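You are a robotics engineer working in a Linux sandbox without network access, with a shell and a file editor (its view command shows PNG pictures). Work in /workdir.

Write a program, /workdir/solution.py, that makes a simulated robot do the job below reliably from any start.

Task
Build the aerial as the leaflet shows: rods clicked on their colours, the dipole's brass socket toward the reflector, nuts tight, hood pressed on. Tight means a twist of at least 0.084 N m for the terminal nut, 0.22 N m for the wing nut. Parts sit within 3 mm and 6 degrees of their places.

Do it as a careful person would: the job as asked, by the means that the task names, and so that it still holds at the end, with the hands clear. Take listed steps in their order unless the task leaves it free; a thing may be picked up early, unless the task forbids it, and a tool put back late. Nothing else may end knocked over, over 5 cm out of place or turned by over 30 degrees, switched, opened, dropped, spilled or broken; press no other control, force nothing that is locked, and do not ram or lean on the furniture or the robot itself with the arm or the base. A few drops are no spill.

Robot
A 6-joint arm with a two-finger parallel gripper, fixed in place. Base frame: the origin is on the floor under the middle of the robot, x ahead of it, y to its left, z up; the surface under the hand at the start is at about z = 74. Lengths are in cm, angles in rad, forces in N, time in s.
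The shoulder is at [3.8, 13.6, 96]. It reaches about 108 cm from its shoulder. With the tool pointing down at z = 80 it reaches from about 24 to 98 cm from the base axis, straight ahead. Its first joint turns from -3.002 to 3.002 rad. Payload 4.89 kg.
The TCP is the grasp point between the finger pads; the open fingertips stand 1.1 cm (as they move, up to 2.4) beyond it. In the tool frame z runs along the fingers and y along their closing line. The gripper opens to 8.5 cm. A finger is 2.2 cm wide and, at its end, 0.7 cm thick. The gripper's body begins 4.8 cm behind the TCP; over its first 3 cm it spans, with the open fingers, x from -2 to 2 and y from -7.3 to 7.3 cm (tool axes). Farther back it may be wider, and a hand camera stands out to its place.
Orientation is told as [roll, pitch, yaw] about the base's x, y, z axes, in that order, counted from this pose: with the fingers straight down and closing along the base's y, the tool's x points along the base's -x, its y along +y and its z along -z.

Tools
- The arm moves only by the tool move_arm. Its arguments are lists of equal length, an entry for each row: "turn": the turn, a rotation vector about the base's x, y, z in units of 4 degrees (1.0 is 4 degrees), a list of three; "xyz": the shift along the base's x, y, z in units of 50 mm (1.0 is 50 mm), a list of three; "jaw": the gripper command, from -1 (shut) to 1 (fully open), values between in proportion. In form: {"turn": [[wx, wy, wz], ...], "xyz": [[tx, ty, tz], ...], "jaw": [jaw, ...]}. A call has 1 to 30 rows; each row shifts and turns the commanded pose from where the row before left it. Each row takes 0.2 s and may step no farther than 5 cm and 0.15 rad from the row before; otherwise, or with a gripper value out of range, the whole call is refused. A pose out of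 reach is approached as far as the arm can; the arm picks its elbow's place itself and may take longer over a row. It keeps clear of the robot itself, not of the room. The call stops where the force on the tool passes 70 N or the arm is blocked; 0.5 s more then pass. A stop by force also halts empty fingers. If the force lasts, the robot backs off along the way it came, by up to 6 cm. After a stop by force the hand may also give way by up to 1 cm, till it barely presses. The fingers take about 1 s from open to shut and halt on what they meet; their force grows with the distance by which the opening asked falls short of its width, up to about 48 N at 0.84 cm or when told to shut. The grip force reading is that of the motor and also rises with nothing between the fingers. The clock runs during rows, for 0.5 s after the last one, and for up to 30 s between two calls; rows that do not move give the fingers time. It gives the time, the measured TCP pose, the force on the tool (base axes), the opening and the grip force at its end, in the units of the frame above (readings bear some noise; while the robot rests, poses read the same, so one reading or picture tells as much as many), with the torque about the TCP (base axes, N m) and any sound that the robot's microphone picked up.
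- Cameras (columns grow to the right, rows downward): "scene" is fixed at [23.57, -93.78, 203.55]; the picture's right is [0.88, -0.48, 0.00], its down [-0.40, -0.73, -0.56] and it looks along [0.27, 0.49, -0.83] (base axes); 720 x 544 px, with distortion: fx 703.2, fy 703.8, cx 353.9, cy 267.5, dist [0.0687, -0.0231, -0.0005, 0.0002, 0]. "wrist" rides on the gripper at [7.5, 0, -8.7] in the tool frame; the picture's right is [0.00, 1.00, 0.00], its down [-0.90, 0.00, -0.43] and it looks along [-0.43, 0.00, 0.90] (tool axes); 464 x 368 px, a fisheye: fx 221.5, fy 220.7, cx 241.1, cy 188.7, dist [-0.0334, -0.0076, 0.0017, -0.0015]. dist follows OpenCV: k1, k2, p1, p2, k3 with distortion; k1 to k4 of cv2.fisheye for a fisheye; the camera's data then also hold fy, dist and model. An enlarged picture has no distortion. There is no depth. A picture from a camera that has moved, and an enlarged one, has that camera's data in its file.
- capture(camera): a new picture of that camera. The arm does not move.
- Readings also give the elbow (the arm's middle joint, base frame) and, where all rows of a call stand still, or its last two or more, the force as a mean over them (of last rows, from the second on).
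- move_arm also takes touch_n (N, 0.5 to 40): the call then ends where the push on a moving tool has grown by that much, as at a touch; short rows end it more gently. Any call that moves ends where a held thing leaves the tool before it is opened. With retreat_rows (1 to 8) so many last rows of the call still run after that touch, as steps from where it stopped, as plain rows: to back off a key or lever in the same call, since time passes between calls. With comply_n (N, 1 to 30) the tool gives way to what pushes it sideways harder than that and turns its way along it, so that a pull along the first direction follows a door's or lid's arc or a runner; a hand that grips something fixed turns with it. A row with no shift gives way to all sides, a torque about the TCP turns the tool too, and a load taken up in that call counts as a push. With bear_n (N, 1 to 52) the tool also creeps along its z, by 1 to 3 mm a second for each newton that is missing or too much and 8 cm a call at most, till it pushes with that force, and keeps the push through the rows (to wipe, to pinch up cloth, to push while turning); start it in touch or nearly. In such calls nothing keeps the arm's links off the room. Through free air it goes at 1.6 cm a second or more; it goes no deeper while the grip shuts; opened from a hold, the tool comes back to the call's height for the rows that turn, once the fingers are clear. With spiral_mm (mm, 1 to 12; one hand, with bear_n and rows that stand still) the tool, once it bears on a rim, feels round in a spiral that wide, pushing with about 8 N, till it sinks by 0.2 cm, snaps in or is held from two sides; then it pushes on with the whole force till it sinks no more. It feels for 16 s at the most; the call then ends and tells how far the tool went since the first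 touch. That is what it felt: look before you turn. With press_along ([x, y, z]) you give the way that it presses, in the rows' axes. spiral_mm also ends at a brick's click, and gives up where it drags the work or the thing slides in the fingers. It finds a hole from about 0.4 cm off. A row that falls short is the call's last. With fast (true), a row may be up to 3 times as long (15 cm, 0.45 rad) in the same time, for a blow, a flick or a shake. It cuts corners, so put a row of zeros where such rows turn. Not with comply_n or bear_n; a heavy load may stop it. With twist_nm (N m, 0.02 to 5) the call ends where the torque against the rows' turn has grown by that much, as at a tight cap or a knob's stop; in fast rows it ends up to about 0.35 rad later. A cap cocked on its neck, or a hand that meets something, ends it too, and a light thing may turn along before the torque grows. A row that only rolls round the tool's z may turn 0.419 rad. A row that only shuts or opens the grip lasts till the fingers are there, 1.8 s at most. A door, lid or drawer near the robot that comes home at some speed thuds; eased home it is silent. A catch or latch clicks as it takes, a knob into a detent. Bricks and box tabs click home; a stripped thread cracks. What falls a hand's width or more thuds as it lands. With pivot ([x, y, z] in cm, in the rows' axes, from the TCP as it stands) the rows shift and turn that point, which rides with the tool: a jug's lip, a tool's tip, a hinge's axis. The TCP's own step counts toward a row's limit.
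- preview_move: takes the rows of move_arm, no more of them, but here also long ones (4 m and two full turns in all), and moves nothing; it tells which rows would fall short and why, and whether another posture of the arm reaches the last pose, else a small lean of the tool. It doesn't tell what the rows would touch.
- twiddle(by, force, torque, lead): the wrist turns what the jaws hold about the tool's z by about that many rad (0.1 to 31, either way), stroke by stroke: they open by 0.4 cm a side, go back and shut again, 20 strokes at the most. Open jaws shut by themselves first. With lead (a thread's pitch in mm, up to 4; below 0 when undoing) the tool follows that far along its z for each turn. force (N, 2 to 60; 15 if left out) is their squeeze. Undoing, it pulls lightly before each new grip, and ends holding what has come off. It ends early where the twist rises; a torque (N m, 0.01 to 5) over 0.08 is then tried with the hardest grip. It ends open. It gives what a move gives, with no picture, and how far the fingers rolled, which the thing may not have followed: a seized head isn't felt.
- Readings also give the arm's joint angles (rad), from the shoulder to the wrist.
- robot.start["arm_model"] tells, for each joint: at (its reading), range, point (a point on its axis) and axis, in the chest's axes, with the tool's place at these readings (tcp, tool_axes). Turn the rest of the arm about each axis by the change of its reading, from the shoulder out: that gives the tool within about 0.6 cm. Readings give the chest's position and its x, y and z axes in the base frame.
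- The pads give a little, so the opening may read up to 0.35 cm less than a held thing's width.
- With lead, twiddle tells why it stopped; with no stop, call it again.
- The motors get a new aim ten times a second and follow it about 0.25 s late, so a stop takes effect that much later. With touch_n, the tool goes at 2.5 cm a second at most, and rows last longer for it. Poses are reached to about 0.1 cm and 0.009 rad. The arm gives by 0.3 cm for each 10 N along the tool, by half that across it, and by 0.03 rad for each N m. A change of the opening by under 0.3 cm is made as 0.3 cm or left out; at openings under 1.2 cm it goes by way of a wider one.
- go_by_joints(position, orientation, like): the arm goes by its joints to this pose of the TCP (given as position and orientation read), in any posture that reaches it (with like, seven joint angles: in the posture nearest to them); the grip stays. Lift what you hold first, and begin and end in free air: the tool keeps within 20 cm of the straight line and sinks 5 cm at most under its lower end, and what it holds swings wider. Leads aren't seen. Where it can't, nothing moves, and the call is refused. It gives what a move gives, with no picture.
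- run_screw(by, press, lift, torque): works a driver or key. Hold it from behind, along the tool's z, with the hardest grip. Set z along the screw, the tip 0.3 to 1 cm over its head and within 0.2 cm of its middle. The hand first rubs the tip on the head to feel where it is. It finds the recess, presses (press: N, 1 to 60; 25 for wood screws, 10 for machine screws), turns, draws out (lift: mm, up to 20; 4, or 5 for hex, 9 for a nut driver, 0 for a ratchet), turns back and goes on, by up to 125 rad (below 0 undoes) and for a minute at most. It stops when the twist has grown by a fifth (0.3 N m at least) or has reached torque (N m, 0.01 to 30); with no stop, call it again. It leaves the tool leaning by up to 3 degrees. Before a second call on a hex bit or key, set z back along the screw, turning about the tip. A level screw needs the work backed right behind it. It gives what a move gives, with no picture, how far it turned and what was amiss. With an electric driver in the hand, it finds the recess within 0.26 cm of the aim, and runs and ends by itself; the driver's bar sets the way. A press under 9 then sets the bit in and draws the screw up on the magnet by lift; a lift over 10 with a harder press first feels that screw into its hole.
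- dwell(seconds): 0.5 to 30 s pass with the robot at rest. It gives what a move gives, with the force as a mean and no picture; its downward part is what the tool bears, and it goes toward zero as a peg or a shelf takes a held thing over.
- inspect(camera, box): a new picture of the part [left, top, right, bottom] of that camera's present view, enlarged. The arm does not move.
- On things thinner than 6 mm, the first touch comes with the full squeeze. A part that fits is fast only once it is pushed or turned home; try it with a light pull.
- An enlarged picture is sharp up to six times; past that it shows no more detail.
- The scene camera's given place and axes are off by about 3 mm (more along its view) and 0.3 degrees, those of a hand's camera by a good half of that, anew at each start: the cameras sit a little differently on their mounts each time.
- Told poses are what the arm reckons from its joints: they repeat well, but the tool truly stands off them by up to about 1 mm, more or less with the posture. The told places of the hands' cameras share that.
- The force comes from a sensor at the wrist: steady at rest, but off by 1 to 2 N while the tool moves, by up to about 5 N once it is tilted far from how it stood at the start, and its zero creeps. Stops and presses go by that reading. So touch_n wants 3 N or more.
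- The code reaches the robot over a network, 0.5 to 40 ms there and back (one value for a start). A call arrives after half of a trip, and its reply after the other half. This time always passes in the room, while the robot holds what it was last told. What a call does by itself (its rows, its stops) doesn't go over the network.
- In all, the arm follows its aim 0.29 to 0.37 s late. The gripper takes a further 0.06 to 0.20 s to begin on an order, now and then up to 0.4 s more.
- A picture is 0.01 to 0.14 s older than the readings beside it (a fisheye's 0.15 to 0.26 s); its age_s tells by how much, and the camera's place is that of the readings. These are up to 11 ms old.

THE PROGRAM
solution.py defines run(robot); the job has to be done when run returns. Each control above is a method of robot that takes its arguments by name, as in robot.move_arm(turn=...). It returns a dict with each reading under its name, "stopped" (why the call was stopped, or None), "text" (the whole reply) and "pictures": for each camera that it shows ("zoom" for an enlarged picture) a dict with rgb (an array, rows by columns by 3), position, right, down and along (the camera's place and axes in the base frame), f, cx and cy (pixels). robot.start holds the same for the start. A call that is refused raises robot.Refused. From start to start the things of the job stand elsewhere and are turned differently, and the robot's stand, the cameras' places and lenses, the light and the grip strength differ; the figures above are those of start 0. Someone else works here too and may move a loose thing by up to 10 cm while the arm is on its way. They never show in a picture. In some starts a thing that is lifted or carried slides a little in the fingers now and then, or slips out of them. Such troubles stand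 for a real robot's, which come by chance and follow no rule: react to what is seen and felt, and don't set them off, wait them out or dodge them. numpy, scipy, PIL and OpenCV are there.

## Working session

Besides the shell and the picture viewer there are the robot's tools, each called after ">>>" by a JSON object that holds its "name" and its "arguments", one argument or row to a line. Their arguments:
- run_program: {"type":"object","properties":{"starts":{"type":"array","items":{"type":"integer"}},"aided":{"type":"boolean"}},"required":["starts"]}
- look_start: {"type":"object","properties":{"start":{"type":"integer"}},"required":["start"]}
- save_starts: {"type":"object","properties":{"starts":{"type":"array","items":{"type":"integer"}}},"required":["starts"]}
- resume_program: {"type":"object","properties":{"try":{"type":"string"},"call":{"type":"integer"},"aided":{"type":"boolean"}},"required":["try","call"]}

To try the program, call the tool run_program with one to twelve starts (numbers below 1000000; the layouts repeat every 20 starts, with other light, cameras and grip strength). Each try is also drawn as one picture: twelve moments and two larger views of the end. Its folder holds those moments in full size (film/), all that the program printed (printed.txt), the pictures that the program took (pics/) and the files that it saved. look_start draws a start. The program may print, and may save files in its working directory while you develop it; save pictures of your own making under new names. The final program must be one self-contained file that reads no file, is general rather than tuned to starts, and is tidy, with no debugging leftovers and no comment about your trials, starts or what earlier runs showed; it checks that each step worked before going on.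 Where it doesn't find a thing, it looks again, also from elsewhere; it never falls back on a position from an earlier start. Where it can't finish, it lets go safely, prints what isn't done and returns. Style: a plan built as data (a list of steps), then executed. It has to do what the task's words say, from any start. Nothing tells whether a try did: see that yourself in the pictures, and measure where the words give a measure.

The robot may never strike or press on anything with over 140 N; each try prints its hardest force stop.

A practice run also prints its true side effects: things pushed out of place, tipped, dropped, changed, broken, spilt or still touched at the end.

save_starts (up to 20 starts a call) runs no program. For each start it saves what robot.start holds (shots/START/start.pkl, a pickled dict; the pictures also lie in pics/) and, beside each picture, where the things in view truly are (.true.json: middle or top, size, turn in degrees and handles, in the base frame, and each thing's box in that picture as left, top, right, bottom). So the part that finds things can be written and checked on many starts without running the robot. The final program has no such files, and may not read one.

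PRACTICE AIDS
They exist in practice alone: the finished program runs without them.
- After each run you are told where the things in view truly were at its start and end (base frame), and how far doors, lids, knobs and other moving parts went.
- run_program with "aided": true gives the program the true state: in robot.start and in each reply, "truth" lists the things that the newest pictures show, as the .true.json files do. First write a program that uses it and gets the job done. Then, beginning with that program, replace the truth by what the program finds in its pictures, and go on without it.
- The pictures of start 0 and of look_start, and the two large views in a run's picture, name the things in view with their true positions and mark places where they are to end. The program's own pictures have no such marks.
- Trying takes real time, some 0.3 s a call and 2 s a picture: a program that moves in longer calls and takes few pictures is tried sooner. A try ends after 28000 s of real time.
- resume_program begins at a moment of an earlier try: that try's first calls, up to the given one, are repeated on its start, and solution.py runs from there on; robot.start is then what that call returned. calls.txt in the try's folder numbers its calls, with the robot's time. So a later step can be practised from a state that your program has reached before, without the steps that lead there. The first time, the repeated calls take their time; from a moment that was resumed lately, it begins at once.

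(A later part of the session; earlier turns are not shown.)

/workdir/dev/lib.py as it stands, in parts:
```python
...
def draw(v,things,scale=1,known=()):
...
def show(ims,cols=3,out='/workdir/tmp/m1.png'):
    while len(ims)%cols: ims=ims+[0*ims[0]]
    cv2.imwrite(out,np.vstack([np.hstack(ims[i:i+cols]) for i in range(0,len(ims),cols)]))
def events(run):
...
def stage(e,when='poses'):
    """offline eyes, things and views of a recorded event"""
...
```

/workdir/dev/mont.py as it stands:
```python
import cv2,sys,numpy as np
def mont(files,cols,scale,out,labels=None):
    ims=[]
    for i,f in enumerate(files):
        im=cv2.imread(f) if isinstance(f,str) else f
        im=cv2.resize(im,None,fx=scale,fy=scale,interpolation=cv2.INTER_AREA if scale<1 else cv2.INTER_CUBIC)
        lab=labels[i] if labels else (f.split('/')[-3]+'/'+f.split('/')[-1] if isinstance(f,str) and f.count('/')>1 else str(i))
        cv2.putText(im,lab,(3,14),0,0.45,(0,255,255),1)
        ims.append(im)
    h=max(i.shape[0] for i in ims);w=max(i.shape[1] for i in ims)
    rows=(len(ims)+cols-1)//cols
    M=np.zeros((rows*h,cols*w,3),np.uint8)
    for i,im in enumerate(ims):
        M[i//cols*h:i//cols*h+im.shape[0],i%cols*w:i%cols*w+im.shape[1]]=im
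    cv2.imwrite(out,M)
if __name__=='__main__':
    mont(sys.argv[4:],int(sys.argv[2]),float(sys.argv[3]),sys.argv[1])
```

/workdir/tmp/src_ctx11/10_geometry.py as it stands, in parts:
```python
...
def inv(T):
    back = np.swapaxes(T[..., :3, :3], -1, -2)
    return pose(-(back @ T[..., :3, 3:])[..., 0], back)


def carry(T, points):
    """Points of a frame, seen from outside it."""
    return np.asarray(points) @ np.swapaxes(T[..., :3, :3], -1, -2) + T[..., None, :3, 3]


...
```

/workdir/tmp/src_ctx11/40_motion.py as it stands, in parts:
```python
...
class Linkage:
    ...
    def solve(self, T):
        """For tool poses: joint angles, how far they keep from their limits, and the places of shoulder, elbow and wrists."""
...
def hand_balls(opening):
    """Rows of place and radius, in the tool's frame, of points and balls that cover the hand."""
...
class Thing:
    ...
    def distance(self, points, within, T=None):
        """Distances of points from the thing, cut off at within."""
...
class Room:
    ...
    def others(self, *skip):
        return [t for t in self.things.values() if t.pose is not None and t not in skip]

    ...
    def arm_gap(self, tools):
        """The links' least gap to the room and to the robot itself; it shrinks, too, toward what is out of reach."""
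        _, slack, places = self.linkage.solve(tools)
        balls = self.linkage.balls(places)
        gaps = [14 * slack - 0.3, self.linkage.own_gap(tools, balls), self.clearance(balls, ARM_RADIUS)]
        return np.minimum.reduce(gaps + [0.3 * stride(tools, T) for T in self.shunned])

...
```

```bash
cd /workdir && cat src/30_arm.py src/40_motion.py
```

```text
# ---------------------------------------------------------------- the arm

FULL_OPENING = 8.53


def fingertip(opening):
    """How far the fingertips stand beyond the TCP at an opening."""
    return np.sqrt(5.715 ** 2 - (opening / 2 - 0.52) ** 2) - 3.275


class Setback(Exception):
    """Something did not go as planned; the step may be tried anew."""


class Arm:
    """Moves the tool and keeps track of its commanded pose (aim), its measured pose (tool) and its load."""

    def __init__(self, robot, room):
        self.robot, self.room = robot, room
        self.jaw, self.load, self.gripped, self.heard = 1.0, None, 0.0, ""
        self.note(robot.start)
        self.aim, self.trust = self.tool, 4

    def note(self, reply):
        self.reply = reply
        self.tool = pose(reply["position"], Rotation.from_euler("xyz", reply["orientation"]).as_matrix() @ TOOL_DOWN)
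        self.opening = reply["opening"]
        self.force = np.array(reply["wrist_force"], float)
        self.torque = np.array(reply["moment"], float)
        self.heard += str(reply.get("heard", ""))

    def rows(self, poses):
        before = np.concatenate([self.aim[None], poses[:-1]])
        turns = rotvec(poses[:, :3, :3] @ np.swapaxes(before[:, :3, :3], 1, 2))
        return dict(turn=(turns / np.radians(4)).tolist(), xyz=((poses - before)[:, :3, 3] / 5).tolist(),
                    jaw=[self.jaw] * len(poses))

    def move(self, *goals, step=4.5, swing=0.14, rest=0, loaded=False, **options):
        """Goes through the goals in straight lines; tells whether it got to the last."""
        poses = np.concatenate([line(a, b, step, swing) for a, b in zip((self.aim,) + goals, goals)]
                               + [goals[-1][None]] * rest)
        yields = "comply_n" in options or "bear_n" in options
        for first in range(0, len(poses), 30):
            part = poses[first:first + 30]
            self.note(self.robot.move_arm(**self.rows(part), **options))
            if "out of reach" in self.reply["text"]:
                self.back_off(np.concatenate([self.aim[None], part]))
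                raise Setback("the arm does not reach there")
            if self.reply["stopped"]:
                self.halted(np.concatenate([self.aim[None], part]), yields)
                return False
            self.aim = part[-1]
        if yields:
            self.aim, self.trust = self.tool, 0
        elif not loaded:
            self.reckon()
        return True

    def travel(self, goal):
        """Goes to a pose by a free way, and comes to rest there."""
        for _ in range(3):
            width = self.opening if self.load else max(self.opening, self.asked())
            paths = (self.room.route(self.aim, goal, width, self.load, margin) for margin in (2.0, 0.9))
            path = next((path for path in paths if path is not None), None)
            if path is None:
                self.move(self.room.roomier(self.aim, width, self.load), step=1.5, touch_n=10)
                raise Setback("there is no free way")
            arrived = self.move(*path, step=4.9, swing=0.149, rest=2)
            self.check_load()
            if arrived:
                return
            if not self.load:
                break
        raise Setback("the arm was stopped on its way")

    def check_load(self):
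        """Makes sure that what was gripped is still between the fingers, and in the same way."""
        if self.load and (self.reply["stopped"] or self.opening < self.gripped - 0.2):
            self.dwell()
        if self.load and self.opening < self.gripped - 0.2:
            thing, self.gripped = self.load.thing, self.opening
            if self.opening > self.asked() + 0.25:
                raise Setback("the %s has turned in the fingers" % thing.name)
            thing.pose = self.load = None
            raise Setback("the %s slipped out of the fingers" % thing.name)

    def asked(self):
        """The opening that the fingers have been told to take."""
        return (self.jaw + 1) * FULL_OPENING / 2

    def back_off(self, path):
        """Goes back a little along a path on which the arm has stuck, and shuns that pose from now on."""
        self.room.shunned.append(self.tool)
        self.aim, earlier = self.tool, path[max(stride(path, self.tool).argmin() - 2, 0)]
        self.note(self.robot.move_arm(**self.rows(np.concatenate([line(self.aim, earlier, 4.5, 0.14), earlier[None]]))))
        self.aim, self.trust = self.tool, 0

    def halted(self, path, yields):
        """After a stop the commanded pose lies on the path, as far along as the tool got."""
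        fine = np.concatenate([path[:1]] + [line(a, b, 0.02, 0.004) for a, b in zip(path, path[1:])])
        off = np.linalg.norm((fine - self.tool)[:, :3] * [5, 5, 5, 1], axis=(1, 2))
        on_path = not yields and off.min() < 0.25
        self.aim, self.trust = (fine[off.argmin()], min(self.trust, 3)) if on_path else (self.tool, 0)

    def reckon(self):
        """In free air the tool stands at its aim on average, so each arrival corrects the aim a little."""
        distance, angle = gap(self.aim, self.tool)
        self.trust = 0 if distance > 0.25 or angle > 0.03 else self.trust
        share = max(1 / (self.trust + 1), 0.12)
        turn = rot(share * rotvec(self.tool[:3, :3] @ self.aim[:3, :3].T))
        self.aim = pose((self.aim + share * (self.tool - self.aim))[:3, 3], turn @ self.aim[:3, :3])
        self.trust += 1

    def set_jaws(self, opening, rows=2):
        self.jaw = float(np.clip(2 * opening / FULL_OPENING - 1, -1, 1))
        self.move(self.aim, rest=rows - 1, loaded=True)
        return self.opening

    def spread(self):
        """Has the fingers open wide during the next move, after rising to where there is room for that."""
        lifts = shifted(self.aim, np.array([0, 2, 4, 7, 11])[:, None] * Z)
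        roomy = np.argmax(self.room.hand_gap(lifts, FULL_OPENING) > 1.0) if self.jaw < 1 else 0
        if roomy:
            self.travel(lifts[roomy])
        self.jaw = 1.0

    def dwell(self, seconds=0.5):
        self.note(self.robot.dwell(seconds=seconds))

    def roll(self, tool=None):
        """The reading of the arm's last joint, as it is or at a tool pose."""
        return self.room.linkage.solve(self.aim if tool is None else tool)[0][5]

    def roll_by(self, angle, swing=0.41, **options):
        """Turns the tool about its own z, which drives a nut in if the angle is above zero."""
        return self.move(*(self.aim @ pose(axes=rot(share * angle * Z)) for share in (0.5, 1)), swing=swing, **options)


# ---------------------------------------------------------------- kinematics and free paths

class Linkage:
    """The arm's links, measured from the arm model of the start."""

    def __init__(self, start):
        model = start["arm_model"]
        points, axes = np.array(model["point"]) + start["chest position"], np.array(model["axis"])
        side = axes[1]
        self.base = points[0]
        self.upper, self.fore = (np.linalg.norm(np.cross(points[i] - points[j], side)) for i, j in ((3, 1), (4, 3)))
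        self.offsets = (points[[1, 3, 5]] - self.base) @ side
        self.wrist = abs((points[6] - points[4]) @ axes[5])
        self.hand = (np.array(model["tcp"]) - model["point"][5]) @ axes[6]
        self.limits = np.array(model["range"])[[0, 1, 3, 4, 5, 6]]

    def solve(self, T):
        """For tool poses: joint angles, how far they keep from their limits, and the places of shoulder, elbow and wrists."""
        z = T[..., :3, 2]
        centre = T[..., :3, 3] - self.hand * z
        d = centre - self.base
        q1 = np.arctan2(d[..., 1], d[..., 0]) - np.arcsin(np.clip(self.offsets[2] / np.hypot(d[..., 0], d[..., 1]), -1, 1))
        out = np.stack([np.cos(q1), np.sin(q1), 0 * q1], -1)
        side = np.cross(Z, out)
        link = unit(np.cross(z, side))
        inner = centre - self.wrist * link
        r, h = np.sum((inner - self.base) * out, -1), inner[..., 2] - self.base[2]
        bend = np.arccos(np.clip((r * r + h * h - self.upper ** 2 - self.fore ** 2) / (2 * self.upper * self.fore), -1, 1))
        q2 = np.arctan2(r, h) - np.arctan2(self.fore * np.sin(bend), self.upper + self.fore * np.cos(bend))
        dip = np.arctan2(-link[..., 2], np.sum(link * out, -1))
        x = T[..., :3, 0]
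        q = np.stack([q1, q2, bend, q2 + bend - dip, np.arccos(np.clip(np.sum(z * side, -1), -1, 1)),
                      np.arctan2(-np.sum(x * np.cross(z, link), -1), -np.sum(x * link, -1))], -1)
        slack = np.minimum(np.minimum(q - self.limits[:, 0], self.limits[:, 1] - q).min(-1), np.sin(q[..., 4]) - 0.18)
        elbow = self.base + self.upper * (np.sin(q2)[..., None] * out + np.cos(q2)[..., None] * Z)
        places = [self.base + self.offsets[0] * side, elbow + self.offsets[0] * side, elbow + self.offsets[1] * side,
                  inner + (self.offsets[1] - self.offsets[2]) * side, inner, centre]
        return q, np.minimum(slack, (r - 8) / 24), np.stack(places, -2)

    def sweep(self, A, B):
        """Poses from A to B that swing round the base, with the last joint going the way that its range allows."""
        ends = np.array([A, B])
        q = self.solve(ends)[0]
        d = ends[:, :3, 3] - self.base
        keys = np.c_[np.arctan2(d[:, 1], d[:, 0]), np.hypot(d[:, 0], d[:, 1]), d[:, 2],
                     q[:, 0], q[:, 1] + q[:, 2] - q[:, 3], q[:, 4:]]
        change = np.abs(keys[1] - keys[0])
        n = int(np.ceil(max(np.linalg.norm(change[:3] * [keys[:, 1].max(), 1, 1]) / 4.2,
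                            np.linalg.norm([keys[1, 3] - keys[0, 3] - keys[1, 6] + keys[0, 6], *change[4:6]]) / 0.125, 1)))
        azimuth, radius, height, q1, dip, q5, q6 = np.linspace(keys[0], keys[1], n + 1).T[..., None]
        axes = rot(q1 * Z) @ rot(dip * Y) @ rot((np.pi / 2 - q5) * X) @ TOOL_DOWN @ rot(q6 * Z)
        path = pose(self.base + np.c_[radius * np.cos(azimuth), radius * np.sin(azimuth), height], axes)
        path[-1] = B
        return path[1:]

    def straightened(self, T):
        """T with the hand swung about the wrist into the plane of the arm."""
        q, _, places = self.solve(T)
        return turned(T, (q[4] - np.pi / 2) * unit(places[5] - places[4]), places[5])

    def drawn_in(self, T):
        inward = (self.base - T[:3, 3]) * [1, 1, 0]
        return shifted(T, unit(inward) * max(np.linalg.norm(inward) - 45, 0))

    def balls(self, places):
        """Centres of balls of radius ARM_RADIUS that cover the links."""
        link = unit(places[..., 5, :] - places[..., 4, :])
        joins = [(1, 2, 0.0), (1, 2, 1.0), (0, 1, 0.6), (4, 5, 0.0), (4, 5, 0.5), (4, 5, 1.0), (3, 4, -0.15), (3, 4, 0.5)]
        joins += [(2, 3, share) for share in np.linspace(0.15, 1, 8)]
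        centres = [places[..., a, :] * (1 - share) + places[..., b, :] * share for a, b, share in joins]
        return np.stack(centres + [places[..., 4, :] - 2 * link], -2)

    def own_gap(self, tools, balls):
        """The least gap of the hand to the links, and of both to the plate that the arm stands on and the mast beside it."""
        hand = carry(tools, [CAMERA, (0, 0, 0), (0, 5, -6), (0, -5, -6), (0, 0, -13)])
        apart = np.linalg.norm(balls[..., None, :, :] - hand[..., None, :], axis=-1) - ARM_RADIUS
        apart[..., 1:, 3:8] = apart[..., 1:, -1] = np.inf
        beyond = np.abs(np.concatenate([balls[..., 3:, :], hand], -2)) - [18, 18, self.base[2] - 16]
        plate = np.linalg.norm(np.maximum(beyond, 0), axis=-1).min(-1) - ARM_RADIUS - 1.5
        column = np.linalg.norm((hand - self.base)[..., :2], axis=-1).min(-1) - 20
        mast = (np.linalg.norm(balls[..., :2] - MAST, axis=-1) - np.interp(balls[..., 2], (133, 137), (8.3, 11))).min(-1)
        links = np.minimum(apart[..., 0, :].min(-1) - 2.9, apart[..., 1:, :].min((-1, -2)) - 4.7)
        return np.minimum.reduce([2.5 * links, 2.5 * mast, plate, column])


ARM_RADIUS = 5.6
CAMERA = (8.2, 0, -10.15)
MAST = (-8.0, -19.0)


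def hand_balls(opening):
    """Rows of place and radius, in the tool's frame, of points and balls that cover the hand."""
    tip, y = fingertip(opening), opening / 2
    knee = np.array([5.5 + 0.13 * y, -6.3 - 0.55 * y])
    side = [(x, y + dy, tip - dz, 0) for x in np.linspace(-1.1, 1.1, 5) for dy in (0, 0.7) for dz in (0, 0.5, 1, 1.6, 2.3, 3, 3.8)]
    side += [(x, y + 0.9, tip - dz, 0.4) for x in both(0.4) for dz in (1.05, 1.8, 2.6, 3.4)]
    side += [(x, y + dy, tip - dz, 0.75) for x in both(0.7) for dy, dz in ((0.8, 4.5), (1.7, 4.7), (2.5, 5.1))]
    side += [(x, *p, 0.85) for x in both(0.6) for p in np.linspace((y + 2.5, tip - 5.1), knee, 5)[1:]]
    side += [(x, *p, 0.8) for x in both(1.2) for p in np.linspace((y + 0.8, tip - 4.5), (1.3, -7.7), 5)[1:]]
    side += [(0, 2.3, -8.3, 2.0), (0, 1.2, -6.8, 2.0), (-4.2, 1.2, -9.2, 1.35), (-4.2, 1.2, -11.2, 1.35)]
    middle = [(0, 0, z, 4.2) for z in (-13.5, -17, -20.5)] + [(*(2.9 * n[:2]), -10.8, 1.0) for n in ring(1, 9, 12)]
    middle += [(*CAMERA, 2.15), (5.3, 0, -11.4, 1.0)]
    return np.concatenate([side, np.array(side) * [1, -1, 1, 1], middle])


class Thing:
    """A thing on the bench: its kind, its pose (None while unknown) and whether it is built in."""

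    def __init__(self, name, kind=None):
        self.name, self.kind = name, kind or name
        self.shape = SHAPES[self.kind]
        self.pose, self.built = None, False
        self.missed = []

    def guesses(self):
        return [] if self.pose is None else [self.pose]

    def lose(self):
        """Notes that the thing is not to be found where it was thought to be."""
        self.missed.append(self.middle())
        self.pose = None

    def possible(self, places):
        """Which places are not among those where a close look found nothing."""
        return np.all([np.linalg.norm(places - miss, axis=-1) > 3 for miss in self.missed] + [np.ones(len(places))], 0)

    def middle(self):
        return at(self.pose, self.shape.middle)

    def distance(self, points, within, T=None):
        """Distances of points from the thing, cut off at within."""
        local = carry(inv(self.pose if T is None else T), points)
        within = np.broadcast_to(np.asarray(within, float), len(local))
        near = np.flatnonzero(np.maximum.reduce([*np.maximum(self.shape.low - local, local - self.shape.high).T]) < within)
        result = within.copy()
        for first in range(0, len(near), 4000):
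            some = near[first:first + 4000]
            result[some] = np.minimum(self.shape.distances(local[some]).min(0), within[some])
        return result


Load = namedtuple("Load", "thing hold")


class Room:
    """The things on the bench, the room that they leave for the arm, and the tool poses at which it has been stuck."""

    FAR = 3.0

    def __init__(self, linkage, things):
        self.linkage, self.things = linkage, things
        self.bench, self.shunned = Thing("bench"), []

    def others(self, *skip):
        return [t for t in self.things.values() if t.pose is not None and t not in skip]

    def inland(self, points):
        """How far inside the bench's outline points lie."""
        return (BENCH_HALF - np.abs(carry(inv(self.bench.pose), points)[..., :2])).min(-1)

    def may_hold(self, thing, points):
        """Where a thing's middle may be: over the bench, clear of wall and leaflet, and high only if it is on the aerial."""
        leaflet, fit = self.things["leaflet"], self.inland(points) > -2
        fit &= carry(inv(self.bench.pose), points)[..., 1] < BENCH_HALF[1] - 4
        if leaflet.pose is not None:
            fit &= (np.abs(carry(inv(leaflet.pose), points)[..., :2]) > leaflet.shape.high[:2] + 1.0).any(-1)
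        if thing.name in SEATS and self.things["jig"].pose is not None:
            fit &= (points[..., 2] < BENCH_Z + 5) | (self.off_site(points) < 0)
        return fit

    def seat_of(self, part):
        return self.things["jig"].pose @ pose(SEATS[part.name])

    def off_site(self, points):
        """How far points lie outside the part of the bench that the finished aerial covers."""
        x, y, _ = np.moveaxis(carry(inv(self.things["jig"].pose), points), -1, 0)
        return np.maximum(np.abs(x - 10) - 21, np.abs(y) - (10.5 - 0.13 * x))

    def clearance(self, points, radii=0.0, skip=(), bench=True):
        """The least gap, for each set of balls, to the bench, the things on it and the walls round it."""
        flat = points.reshape(-1, 3)
        radii = np.broadcast_to(radii, points.shape[:-1]).ravel()
        gaps = np.minimum(flat[:, 2] - BENCH_Z - radii, self.FAR) if bench else np.full(len(flat), self.FAR)
        reach = radii.max() + self.FAR
        low, high = np.array([(column.min() - reach, column.max() + reach) for column in flat.T]).T
        for thing in self.others(*skip):
            corners = carry(thing.pose, thing.shape.hull)
            if (corners.min(0) < high).all() and (corners.max(0) > low).all():
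                gaps = np.minimum(gaps, thing.distance(flat, radii + self.FAR) - radii)
        along, back, _ = carry(inv(self.bench.pose), flat).T
        gaps = np.minimum(gaps, np.minimum(BENCH_HALF[0] + 5 - np.abs(along), BENCH_HALF[1] - back) - radii)
        return gaps.reshape(points.shape[:-1]).min(-1)

    def hand_gap(self, tools, opening, skip=(), bench=True):
        balls = hand_balls(opening)
        return self.clearance(carry(tools, balls[:, :3]), balls[:, 3], skip, bench)

    def arm_gap(self, tools):
        """The links' least gap to the room and to the robot itself; it shrinks, too, toward what is out of reach."""
        _, slack, places = self.linkage.solve(tools)
        balls = self.linkage.balls(places)
        gaps = [14 * slack - 0.3, self.linkage.own_gap(tools, balls), self.clearance(balls, ARM_RADIUS)]
        return np.minimum.reduce(gaps + [0.3 * stride(tools, T) for T in self.shunned])

    def gap(self, tools, opening, load=None):
        """The least gap of arm, hand and load at each tool pose."""
        skip = (load.thing,) if load else ()
        gaps = np.minimum(self.arm_gap(tools), self.hand_gap(tools, opening, skip))
        if load:
            gaps = np.minimum(gaps, self.clearance(carry(tools @ load.hold, load.thing.shape.outline), 0.0, skip))
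        return gaps

    def passable(self, path, opening, load, margin):
        """Whether a path keeps the margin; near its ends it may be as tight as they are."""
        fine = np.concatenate([path[:1]] + [line(a, b, 1.2, 0.1) for a, b in zip(path, path[1:])])
        slack = self.linkage.solve(fine)[1]
        if slack.min() < min(slack[0] - 0.01, 0.08):
            return False
        gaps = self.gap(fine, opening, load)
        level = shifted(fine, -fine[:, 2:3, 3] * Z)
        run = np.r_[0, np.cumsum(stride(level[1:], level[:-1]))]
        first, last = np.minimum(gaps[[0, -1]] - 0.15, 0.25)
        return bool((gaps >= np.minimum(margin, np.minimum(first + 0.3 * run, last + 0.3 * (run[-1] - run))))[1:].all())

    def raised(self, T, height, opening, load):
        """T lifted till hand and load are that high above the bench, and drawn in or out where the reach ends."""
        balls = hand_balls(opening)
        lowest = (carry(T, balls[:, :3])[:, 2] - balls[:, 3]).min()
        if load:
            lowest = min(lowest, carry(T @ load.hold, load.thing.shape.hull)[:, 2].min())
        inward = unit((self.linkage.base - T[:3, 3]) * [1, 1, 0])
        tries = shifted(T, max(BENCH_Z + height - lowest, 0) * Z + np.array([0, 2, -2, 4, -4, 7, -7, 11, 16, 22])[:, None] * inward)
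        return tries[np.argmax(np.minimum(self.arm_gap(tries), 2.1))]

    def roomier(self, T, opening, load):
        """The pose with most room that a short, straight and rising step from T leads to."""
        ends = shifted(T, np.array([length * unit(Z + d) for length in (0, 5, 11) for d in (0 * Z, *0.6 * ring(1, 9, 6))]))
        gaps = [self.gap(line(T, end, 1.0, 1), opening, load) for end in ends]
        return ends[np.argmax([4 * min(way.min(), gaps[0][0]) + way[-1] for way in gaps])]

    def route(self, A, B, opening, load=None, margin=2.0):
        """A free path from A to B, as low and direct as may be; None if there is none."""
        straight, inner = self.linkage.straightened, self.linkage.drawn_in
        for height, *detours in ((0,), (5,), (11,), (16,), (16, straight), (16, inner), (22, straight, inner), (30,), (30, inner)):
            stops = [self.raised(T, height, opening, load) for T in (A, B)]
            for i, detour in enumerate(detours):
                stops[i + 1:i + 1] = [self.raised(detour(T), height, opening, load) for T in stops[i:i + 2]]
            legs = [line(A, stops[0], 4.2, 1)] if gap(A, stops[0])[0] > 0.01 else []
            legs += [self.linkage.sweep(a, b) for a, b in zip(stops, stops[1:])]
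            legs += [line(stops[-1], B, 4.2, 1)] if gap(stops[-1], B)[0] > 0.01 else []
            path = np.concatenate([A[None]] + legs)
            if self.passable(path, opening, load, margin):
                return path[1:]
        return None
```

```bash
cd /workdir && cat > dev/t70.py <<'E'
from lib import *
run='/workdir/runs/066_start1014'
ev=[e for e in events(run) if 405<e['n']<470]
for e in ev: print(e['what'],e['name'],e['n'],[s[0] for s in e['shots']])
st=[e for e in ev if e['what']=='still_there'][:3]
stops=[(63.98,24.15,78.48),(64.26,24.30,77.96),(63.88,24.12,78.24)]
ims=[]
for e,p in zip(st,stops):
    E,TH,V=stage(e); room=E.room; T=e['tool'].copy(); print('start',T[:3,3].round(2)); T[:3,3]=p
    b=hand_balls(2.72); P=carry(T,b[:,:3])
    for t in room.others():
        d=t.distance(P,9)-b[:,3]
        if d.min()<2: i=d.argmin(); print(' ',t.name,d.min().round(2),b[i].round(2),carry(inv(TH['jig'].pose),P[i][None]).round(2))
    print('  arm',room.arm_gap(T[None]).round(2),room.linkage.solve(T)[0].round(2))
    ims.append(draw(V[0],[TH['jig'],TH['second nut']],1))
E,TH,V=stage(ev[0] if ev[0]['what']=='study' else ev[1])
ims+=[draw(v,[TH['jig']],1) for v in V[:3]]
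show(ims)
E
timeout 200 python3 dev/t70.py
```

```text
study second nut 412 [412, 413, 415, 416, 418, 419]
still_there second nut 422 [422]
study second nut 427 [427, 428, 430, 431, 433, 434]
still_there second nut 438 [438]
study second nut 444 [444, 445, 447, 448, 450, 451]
still_there second nut 454 [454]
study second nut 458 [458, 459, 461, 462, 464, 465]
still_there second nut 468 [468]
start [62.81 23.57 79.71]
  jig 0.23 [-0.4   2.26  1.33  0.4 ] [[21.44 -2.17  3.82]]
  second nut 0.93 [0.55 1.36 2.38 0.  ] [[22.33 -2.37  2.41]]
  arm [3.] [ 0.06  0.74  2.2   3.68  1.28 -0.31]
start [62.83 23.51 79.63]
  jig 0.15 [ 0.4  -2.26  1.33  0.4 ] [[21.53 -1.87  3.32]]
  second nut 0.55 [-0.55 -1.36  2.38  0.  ] [[22.4  -2.06  1.9 ]]
  arm [2.81] [0.06 0.76 2.19 3.69 1.27 2.83]
start [62.63 23.49 79.45]
  jig 0.24 [-0.4   2.26  1.33  0.4 ] [[21.4  -2.22  3.69]]
  second nut 0.85 [0.55 1.36 2.38 0.  ] [[22.32 -2.29  2.29]]
  arm [3.] [ 0.05  0.81  2.21  3.84  1.23 -0.3 ]
```

View /workdir/tmp/m1.png

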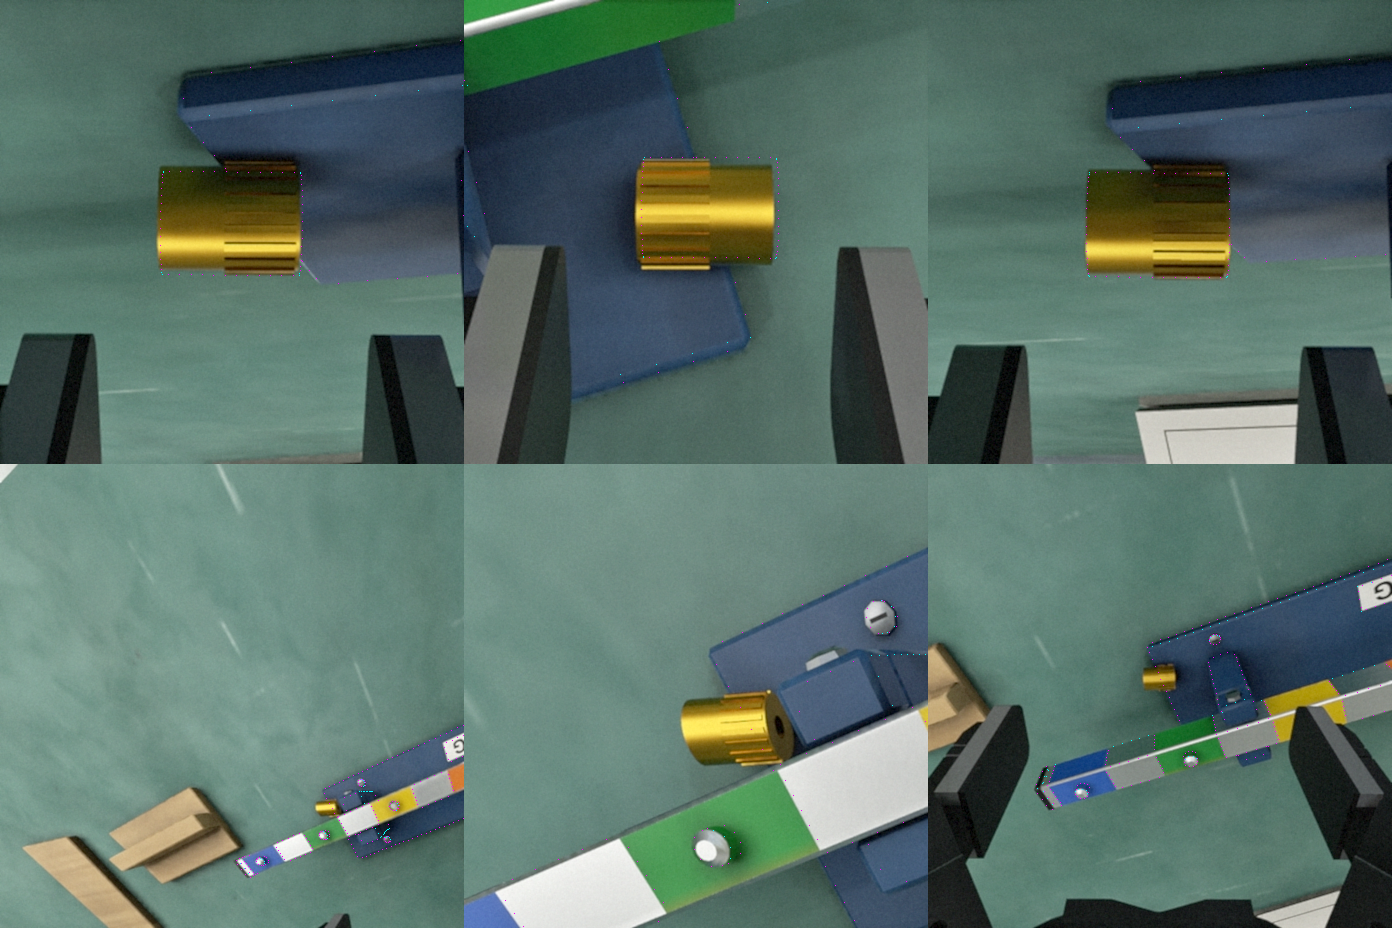

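```bash
cd /workdir && cat src/10_geometry.py src/20_shapes.py
```

```text
"""Builds the aerial of the leaflet from parts that lie scattered on the bench.

Lengths are in cm, angles in rad, forces in N. A pose is a 4 x 4 matrix in the robot's base frame.
"""
import bisect
import copy
import functools
import itertools
from collections import namedtuple

import cv2
import numpy as np
from scipy.ndimage import gaussian_filter, maximum_filter1d
from scipy.spatial import ConvexHull
from scipy.spatial.distance import cdist
from scipy.spatial.transform import Rotation

# ---------------------------------------------------------------- geometry

X, Y, Z = np.eye(3)
TOOL_DOWN = np.diag([-1.0, 1.0, -1.0])
BENCH_Z = 74.0


def unit(v):
    v = np.asarray(v, float)
    return v / np.maximum(np.linalg.norm(v, axis=-1, keepdims=True), 1e-9)


def rot(vector):
    return Rotation.from_rotvec(np.asarray(vector, float)).as_matrix()


def rotvec(matrix):
    return Rotation.from_matrix(matrix).as_rotvec()


def pose(place=(0, 0, 0), axes=np.eye(3)):
    """A pose, or a stack of poses, from places and axes."""
    place, axes = np.asarray(place, float), np.asarray(axes, float)
    T = np.zeros(np.broadcast_shapes(place.shape[:-1], axes.shape[:-2]) + (4, 4))
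    T[..., :3, :3], T[..., :3, 3], T[..., 3, 3] = axes, place, 1.0
    return T


def inv(T):
    back = np.swapaxes(T[..., :3, :3], -1, -2)
    return pose(-(back @ T[..., :3, 3:])[..., 0], back)


def carry(T, points):
    """Points of a frame, seen from outside it."""
    return np.asarray(points) @ np.swapaxes(T[..., :3, :3], -1, -2) + T[..., None, :3, 3]


def at(T, point):
    return T[..., :3, :3] @ np.asarray(point, float) + T[..., :3, 3]


def shifted(T, step):
    return pose(T[..., :3, 3] + step, T[..., :3, :3])


def turned(T, vector, centre):
    R = rot(vector)
    return pose((R @ (T[..., :3, 3] - centre)[..., None])[..., 0] + centre, R @ T[..., :3, :3])


def swing_onto(a, b):
    """The smallest turn that takes direction a to direction b, as a rotation vector."""
    normal = np.cross(a, b)
    return unit(normal) * np.arctan2(np.linalg.norm(normal, axis=-1), np.sum(a * b, -1))[..., None]


def gap(A, B):
    """Distance and angle between two poses."""
    return np.linalg.norm(A[:3, 3] - B[:3, 3]), np.linalg.norm(rotvec(B[:3, :3] @ A[:3, :3].T))


def stride(A, B):
    """About how far the hand moves between poses, its turn included."""
    return np.linalg.norm((A - B)[..., :3, :] * [12, 12, 12, 1], axis=(-2, -1))


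def line(A, B, step, swing):
    """Evenly spaced poses after A, up to B."""
    distance, angle = gap(A, B)
    n = int(max(1, np.ceil(distance / step - 1e-6), np.ceil(angle / swing - 1e-6)))
    share = np.arange(1, n + 1)[:, None] / n
    return pose(A[:3, 3] + share * (B[:3, 3] - A[:3, 3]), rot(share * rotvec(B[:3, :3] @ A[:3, :3].T)) @ A[:3, :3])


def wrap(angle):
    return (angle + np.pi) % (2 * np.pi) - np.pi


# ---------------------------------------------------------------- shapes

Solid = namedtuple("Solid", "frame half round colour bevel")


def box(colour, xs, ys, zs, bevel=0.0, frame=pose()):
    spans = np.array([xs, ys, zs], float)
    return Solid(frame @ pose(spans.mean(1)), np.abs(spans[:, 1] - spans[:, 0]) / 2, False, colour, bevel)


def tube(colour, start, end, radius):
    start, end = np.array(start, float), np.array(end, float)
    axes = rot(swing_onto(Z, unit(end - start) * np.sign(end[2] - start[2] + 1e-9)))
    half = np.array([radius, radius, np.linalg.norm(end - start) / 2])
    return Solid(pose((start + end) / 2, axes), half, True, colour, 0.0)


def both(size):
    return -size, size


def spread(half, spacing, ends=False):
    """Evenly spread places between -half and half."""
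    n = int(np.ceil(2 * half / spacing - 1e-6))
    return np.linspace(-half, half, n + 1) if ends else (np.arange(n) + 0.5) * 2 * half / n - half


def ring(radius, spacing, least):
    n = max(least, int(np.ceil(2 * np.pi * radius / spacing)))
    angles = (np.arange(n) + 0.5) * 2 * np.pi / n
    return np.c_[np.cos(angles), np.sin(angles), np.zeros(n)]


def rim(centre, radius):
    """A circle that shows on a level face, as rows like those of solid_edges."""
    return [[*(np.array(centre) + n * radius), *np.cross(Z, n), *Z, *Z, 0.0] for n in ring(1, 9, 16)]


def stripe(middle, along, half, normal):
    """A straight line that shows on a face, as rows like those of solid_edges."""
    return [[*(np.array(middle) + u * along), *along, *normal, *normal, 0.0] for u in spread(half, 0.25)]


def globe(n):
    """Directions spread evenly all round."""
    heights, angles = spread(1.0, 2 / n), 2.39996 * np.arange(n)
    return np.c_[np.sqrt(1 - heights ** 2)[:, None] * np.c_[np.cos(angles), np.sin(angles)], heights]


DIRECTIONS = globe(300)


def solid_skin(solid, spacing, ends):
    """Rows of place, normal and area over a solid's surface; with ends, its edges are among them."""
    rows, half = [], solid.half
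    if solid.round:
        out, levels = ring(half[0], spacing, 8), spread(half[2], spacing, ends)
        area = 4 * np.pi * half[0] * half[2] / (len(out) * len(levels))
        rows += [[*(n * half[0] + Z * z), *n, area] for n in out for z in levels]
        rows += [[*(n * half[0] * 0.65 + s * Z * half[2]), *(s * Z), np.pi * half[0] ** 2 / len(out)]
                 for n in out for s in both(1)]
    else:
        for i, j, k in ((0, 1, 2), (1, 2, 0), (2, 0, 1)):
            us, vs, e = spread(half[j], spacing, ends), spread(half[k], spacing, ends), np.eye(3)
            area = 4 * half[j] * half[k] / (len(us) * len(vs))
            rows += [[*(s * half[i] * e[i] + u * e[j] + v * e[k]), *(s * e[i]), area]
                     for u in us for v in vs for s in both(1)]
    rows = np.array(rows)
    return np.c_[carry(solid.frame, rows[:, :3]), rows[:, 3:6] @ solid.frame[:3, :3].T, rows[:, 6]]


def solid_edges(solid, spacing):
    """Rows of place, tangent, the normals of the two faces that meet there, and the edge's rounding."""
    rows, half, e = [], solid.half, np.eye(3)
    if solid.round:
        rows += [[*(Z * z), *Z, *X, *-X, half[0]] for z in spread(half[2], spacing) for _ in both(1)]
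        for row in rows[::2]:
            row[3:6] = -Z
        rows += [[*(n * half[0] + s * Z * half[2]), *np.cross(Z, n), *(s * Z), *n, 0.0]
                 for n in ring(half[0], spacing * 0.7, 10) for s in both(1)]
    else:
        core = half - solid.bevel
        for i, j, k in ((0, 1, 2), (1, 2, 0), (2, 0, 1)):
            rows += [[*(u * e[i] + a * core[j] * e[j] + b * core[k] * e[k]), *e[i], *(a * e[j]), *(b * e[k]), solid.bevel]
                     for u in spread(core[i], spacing) for a in both(1) for b in both(1)]
    rows, R = np.array(rows), solid.frame[:3, :3]
    return np.c_[carry(solid.frame, rows[:, :3]), rows[:, 3:6] @ R.T, rows[:, 6:9] @ R.T, rows[:, 9:12] @ R.T, rows[:, 12]]


class Shape:
    """A rigid thing as coloured boxes and tubes, with marks on its faces."""

    def __init__(self, solids, marks=(), spacing=0.5):
        self.solids = solids
        self.frames = np.array([s.frame for s in solids])
        self.halves = np.array([s.half for s in solids])
        self.rounds = np.array([s.round for s in solids])
        self.corners = [carry(s.frame, [n * s.half[0] + z * Z for n in ring(1, 9, 12) for z in both(s.half[2])] if s.round
                              else list(itertools.product(*map(both, s.half)))) for s in solids]
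        self.hull = np.concatenate(self.corners)
        self.low, self.high = self.hull.min(0), self.hull.max(0)
        self.middle, self.radius = (self.low + self.high) / 2, np.linalg.norm(self.high - self.low) / 2
        self.outline = self.bare([solid_skin(s, max(spacing, 0.6), True) for s in solids], -0.03)[0][:, :3]
        self.skin, self.skin_solid = self.bare([solid_skin(s, spacing, False) for s in solids], 0.005)
        self.edges, self.edge_solid = self.bare([solid_edges(s, spacing * 0.6) for s in solids], -0.03)
        self.edges = np.concatenate([self.edges, *marks])
        self.edge_solid = np.r_[self.edge_solid, np.full(len(self.edges) - len(self.edge_solid), -1)]

    def bare(self, samples, margin):
        """The samples of the solids that are not buried in another solid, and the solid of each."""
        owner = np.concatenate([np.full(len(rows), i) for i, rows in enumerate(samples)])
        rows = np.concatenate(samples)
        distances = self.distances(rows[:, :3] + (0.01 * rows[:, 3:6] if margin > 0 else 0))
        distances[owner, np.arange(len(rows))] = np.inf
        keep = distances.min(0) > margin
        return rows[keep], owner[keep]

    def distances(self, points):
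        """Signed distance of each point (columns) from each solid (rows)."""
        back = inv(self.frames)
        p = np.abs(back[:, :3, :3] @ points.T + back[:, :3, 3:])
        p[self.rounds, 0] = np.hypot(p[self.rounds, 0], p[self.rounds, 1])
        p[self.rounds, 1] = -1e3
        q = p - self.halves[..., None]
        return np.sqrt(np.square(np.maximum(q, 0)).sum(1)) + np.minimum(q.max(1), 0)

    def spans(self, eye, rays, which=slice(None), slack=0.0):
        """Where rays from the eye enter and leave each solid, in lengths of the ray."""
        frames, rounds = self.frames[which], self.rounds[which, None]
        start = (eye - frames[:, None, :3, 3]) @ frames[:, :3, :3]
        ray = rays @ frames[:, :3, :3] + 1e-9
        half = np.maximum(self.halves - slack, 0.01)[which, None]
        t0, t1 = (-half - start) / ray, (half - start) / ray
        enter, leave = np.minimum(t0, t1).max(-1), np.maximum(t0, t1).min(-1)
        if rounds.any():
            a = np.square(ray[..., :2]).sum(-1)
            b = (start * ray)[..., :2].sum(-1) / a
            root = np.sqrt(np.maximum(b * b - (np.square(start[..., :2]).sum(-1) - half[..., 0] ** 2) / a, 0))
            enter = np.where(rounds, np.maximum(enter, -b - root), enter)
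            leave = np.where(rounds, np.minimum(leave, -b + root), leave)
        return enter, leave

    def hides(self, points, eye, own=None):
        """Which points the shape hides from the eye; own names a solid for each point that is passed over."""
        enter, leave = self.spans(eye, points - eye, slack=0.02 + 0.4 * np.array([[s.bevel] for s in self.solids]))
        hit = (leave > np.maximum(enter, 0)) & (enter < 0.998)
        if own is not None:
            hit &= np.arange(len(self.solids))[:, None] != own
        return hit.any(0)

    def shown(self):
        """The area that each sample of the skin shows toward each of the DIRECTIONS."""
        places, normals, areas = self.skin[:, :3], self.skin[:, 3:6], self.skin[:, 6]
        return np.array([np.maximum(normals @ d, 0) * areas * ~self.hides(places, self.middle + 40 * d, self.skin_solid)
                         for d in DIRECTIONS], np.float32)


def saddle(colour, length):
    """The two legs with which a part straddles the boom."""
    return [box(colour, both(length / 2), (s * 0.78, s * 1.26), (-1.2, 0), 0.12) for s in both(1)]


def rod_shape(colour, length):
    ends = [tube(c, (0, s * a, 1.2), (0, s * b, 1.2), r) for s in both(1)
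            for c, a, b, r in (("metal", 1.25, length / 2 - 0.5, 0.3), (colour, length / 2 - 0.5, length / 2, 0.36))]
    return Shape([box(colour, both(1.0), both(1.26), (0, 1.8), 0.15)] + saddle(colour, 2.0) + ends, spacing=0.45)


def dipole_shape():
    bend = [(1.5 * np.cos(a), 9.05 + 1.5 * np.sin(a)) for a in np.linspace(0, np.pi, 7)]
    path = [(1.5, 3.7)] + bend + [(-1.5, 3.7)]
    loops = [tube("metal", (a[0], s * a[1], 0.9), (b[0], s * b[1], 0.9), 0.3) for s in both(1) for a, b in zip(path, path[1:])]
    return Shape([box("black", both(2.1), both(3.7), (0, 1.6), 0.15), box("black", both(1.87), both(3.47), (1.4, 2.0), 0.08),
                  tube("brass", (-2.1, 0, 1.0), (-3.1, 0, 1.0), 0.45)] + saddle("black", 3.0) + loops
                 + [tube("metal", (0, y, 2.0), (0, y, 3.05), 0.2) for y in both(2.1)], spacing=0.7)


def jig_shape():
    bands = [box(colour, (x - 1.5, x + 1.5), both(0.76), (4.49, 6.01), 0.1) for colour, x in STATIONS.items()]
    borders = [stripe((x + end, 0.76 * n[1], 5.25 + 0.76 * n[2]), np.cross(X, n), 0.62, n)
               for x in STATIONS.values() for end in both(1.5) for n in (Y, Z, -Y)]
    pips = [tube("metal", (x, 0, 6), (x, 0, 6.38), 0.3) for x in STATIONS.values()]
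    posts = [box("navy", (x - 0.75, x + 0.75), both(1.72), (0.6, 5.45), 0.12) for x in (-4.4, 20.25)]
    caps = [box("black", xs, both(0.77), (4.48, 6.02), 0.08) for xs in ((-11.05, -10.7), (30.4, 30.75))]
    screws = [tube("metal", (x, y, 0.6), (x, y, 0.75), 0.3) for x in (-4.4, 20.25) for y in both(2.7)]
    return Shape([box("navy", (-7.45, 23.95), both(3.5), (0, 0.6), 0.1), box("metal", (-10.7, 30.4), both(0.75), (4.5, 6), 0.1),
                  box("metal", (3.5, 12.5), (-2.85, -1.45), (0.6, 0.61)), tube("metal", (STUD_X, 0, 6), (STUD_X, 0, 7.8), 0.3)]
                 + bands + pips + posts + caps + screws, borders, spacing=0.8)


def batten_shape(length):
    return Shape([box("wood", both(length / 2), both(3.0), (0, 0.8), 0.05),
                  box("wood", both(length / 2), both(0.72), (0.8, 2.4), 0.08)], spacing=1.0)


STUD_X, BOOM_TOP = -7.8, 6.0
STATIONS = {"black": 0.0, "red": 6.5, "orange": 12.0, "yellow": 17.5, "green": 23.0, "blue": 28.5}
ROD_LENGTHS = {"red": 17.6, "orange": 16.6, "yellow": 15.6, "green": 14.6, "blue": 13.6}
BENCH_HALF = np.array([67.5, 35.5])
SHAPES = {
    "bench": Shape([box("bench", *map(both, BENCH_HALF - 1.2), (-0.02, 0))], spacing=3.0),
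    "pad": Shape([box("black", both(1.1), both(0.36), (-1.85, -0.1))], spacing=0.3),
    "jig": jig_shape(),
    "long batten": batten_shape(20.5),
    "short batten": batten_shape(11.0),
    "board": Shape([box("wood", both(13.5), both(2.8), (0, 0.8), 0.05)], spacing=1.0),
    "leaflet": Shape([box("paper", both(21.0), both(0.15), (0, 29.7), frame=pose((0, -9.6, 0), rot(-0.47 * X))),
                      box("paper", both(21.0), (-9.6, 9.6), (0, 0.2))], spacing=3.0),
    "reflector": Shape([box("metal", both(0.9), both(12.0), (0, 0.8), 0.06)] + saddle("metal", 1.8),
                       [rim((0, 0, 0.8), 0.38)], spacing=0.7),
    "wing nut": Shape([tube("metal", (0, 0, 0), (0, 0, 0.8), 0.69)]
                      + [box("metal", both(0.57), both(0.18), both(0.6), 0.06, pose((s * 1.13, 0, 0.96), rot(s * 0.22 * Y)))
                         for s in both(1)], [rim((0, 0, 0.8), 0.31)], spacing=0.25),
    "dipole": dipole_shape(),
    "balun": Shape([box("circuit", both(1.2), both(2.9), (0, 0.16)), box("core", both(0.9), both(0.65), (0.16, 1.3), 0.25)],
                   [rim((0, y, 0.16), 0.28) for y in both(2.1)], spacing=0.4),
    "nut": Shape([tube("brass", (0, 0, 0), (0, 0, 1.7), 0.645)], [rim((0, 0, 1.7), 0.21)], spacing=0.25),
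    "hood": Shape([box("grey", both(2.1), both(3.7), (0, 2.9), 0.03)], spacing=0.7),
    **{colour + " rod": rod_shape(colour, length) for colour, length in ROD_LENGTHS.items()},
}


SEATS = {"reflector": (STUD_X, 0, BOOM_TOP), "wing nut": (STUD_X, 0, 6.8), "dipole": (0, 0, BOOM_TOP), "balun": (0, 0, 8.0),
         "first nut": (0, -2.1, 8.16), "second nut": (0, 2.1, 8.16), "hood": (0, 0, 7.6),
         **{colour + " rod": (STATIONS[colour], 0, BOOM_TOP) for colour in ROD_LENGTHS}}
```

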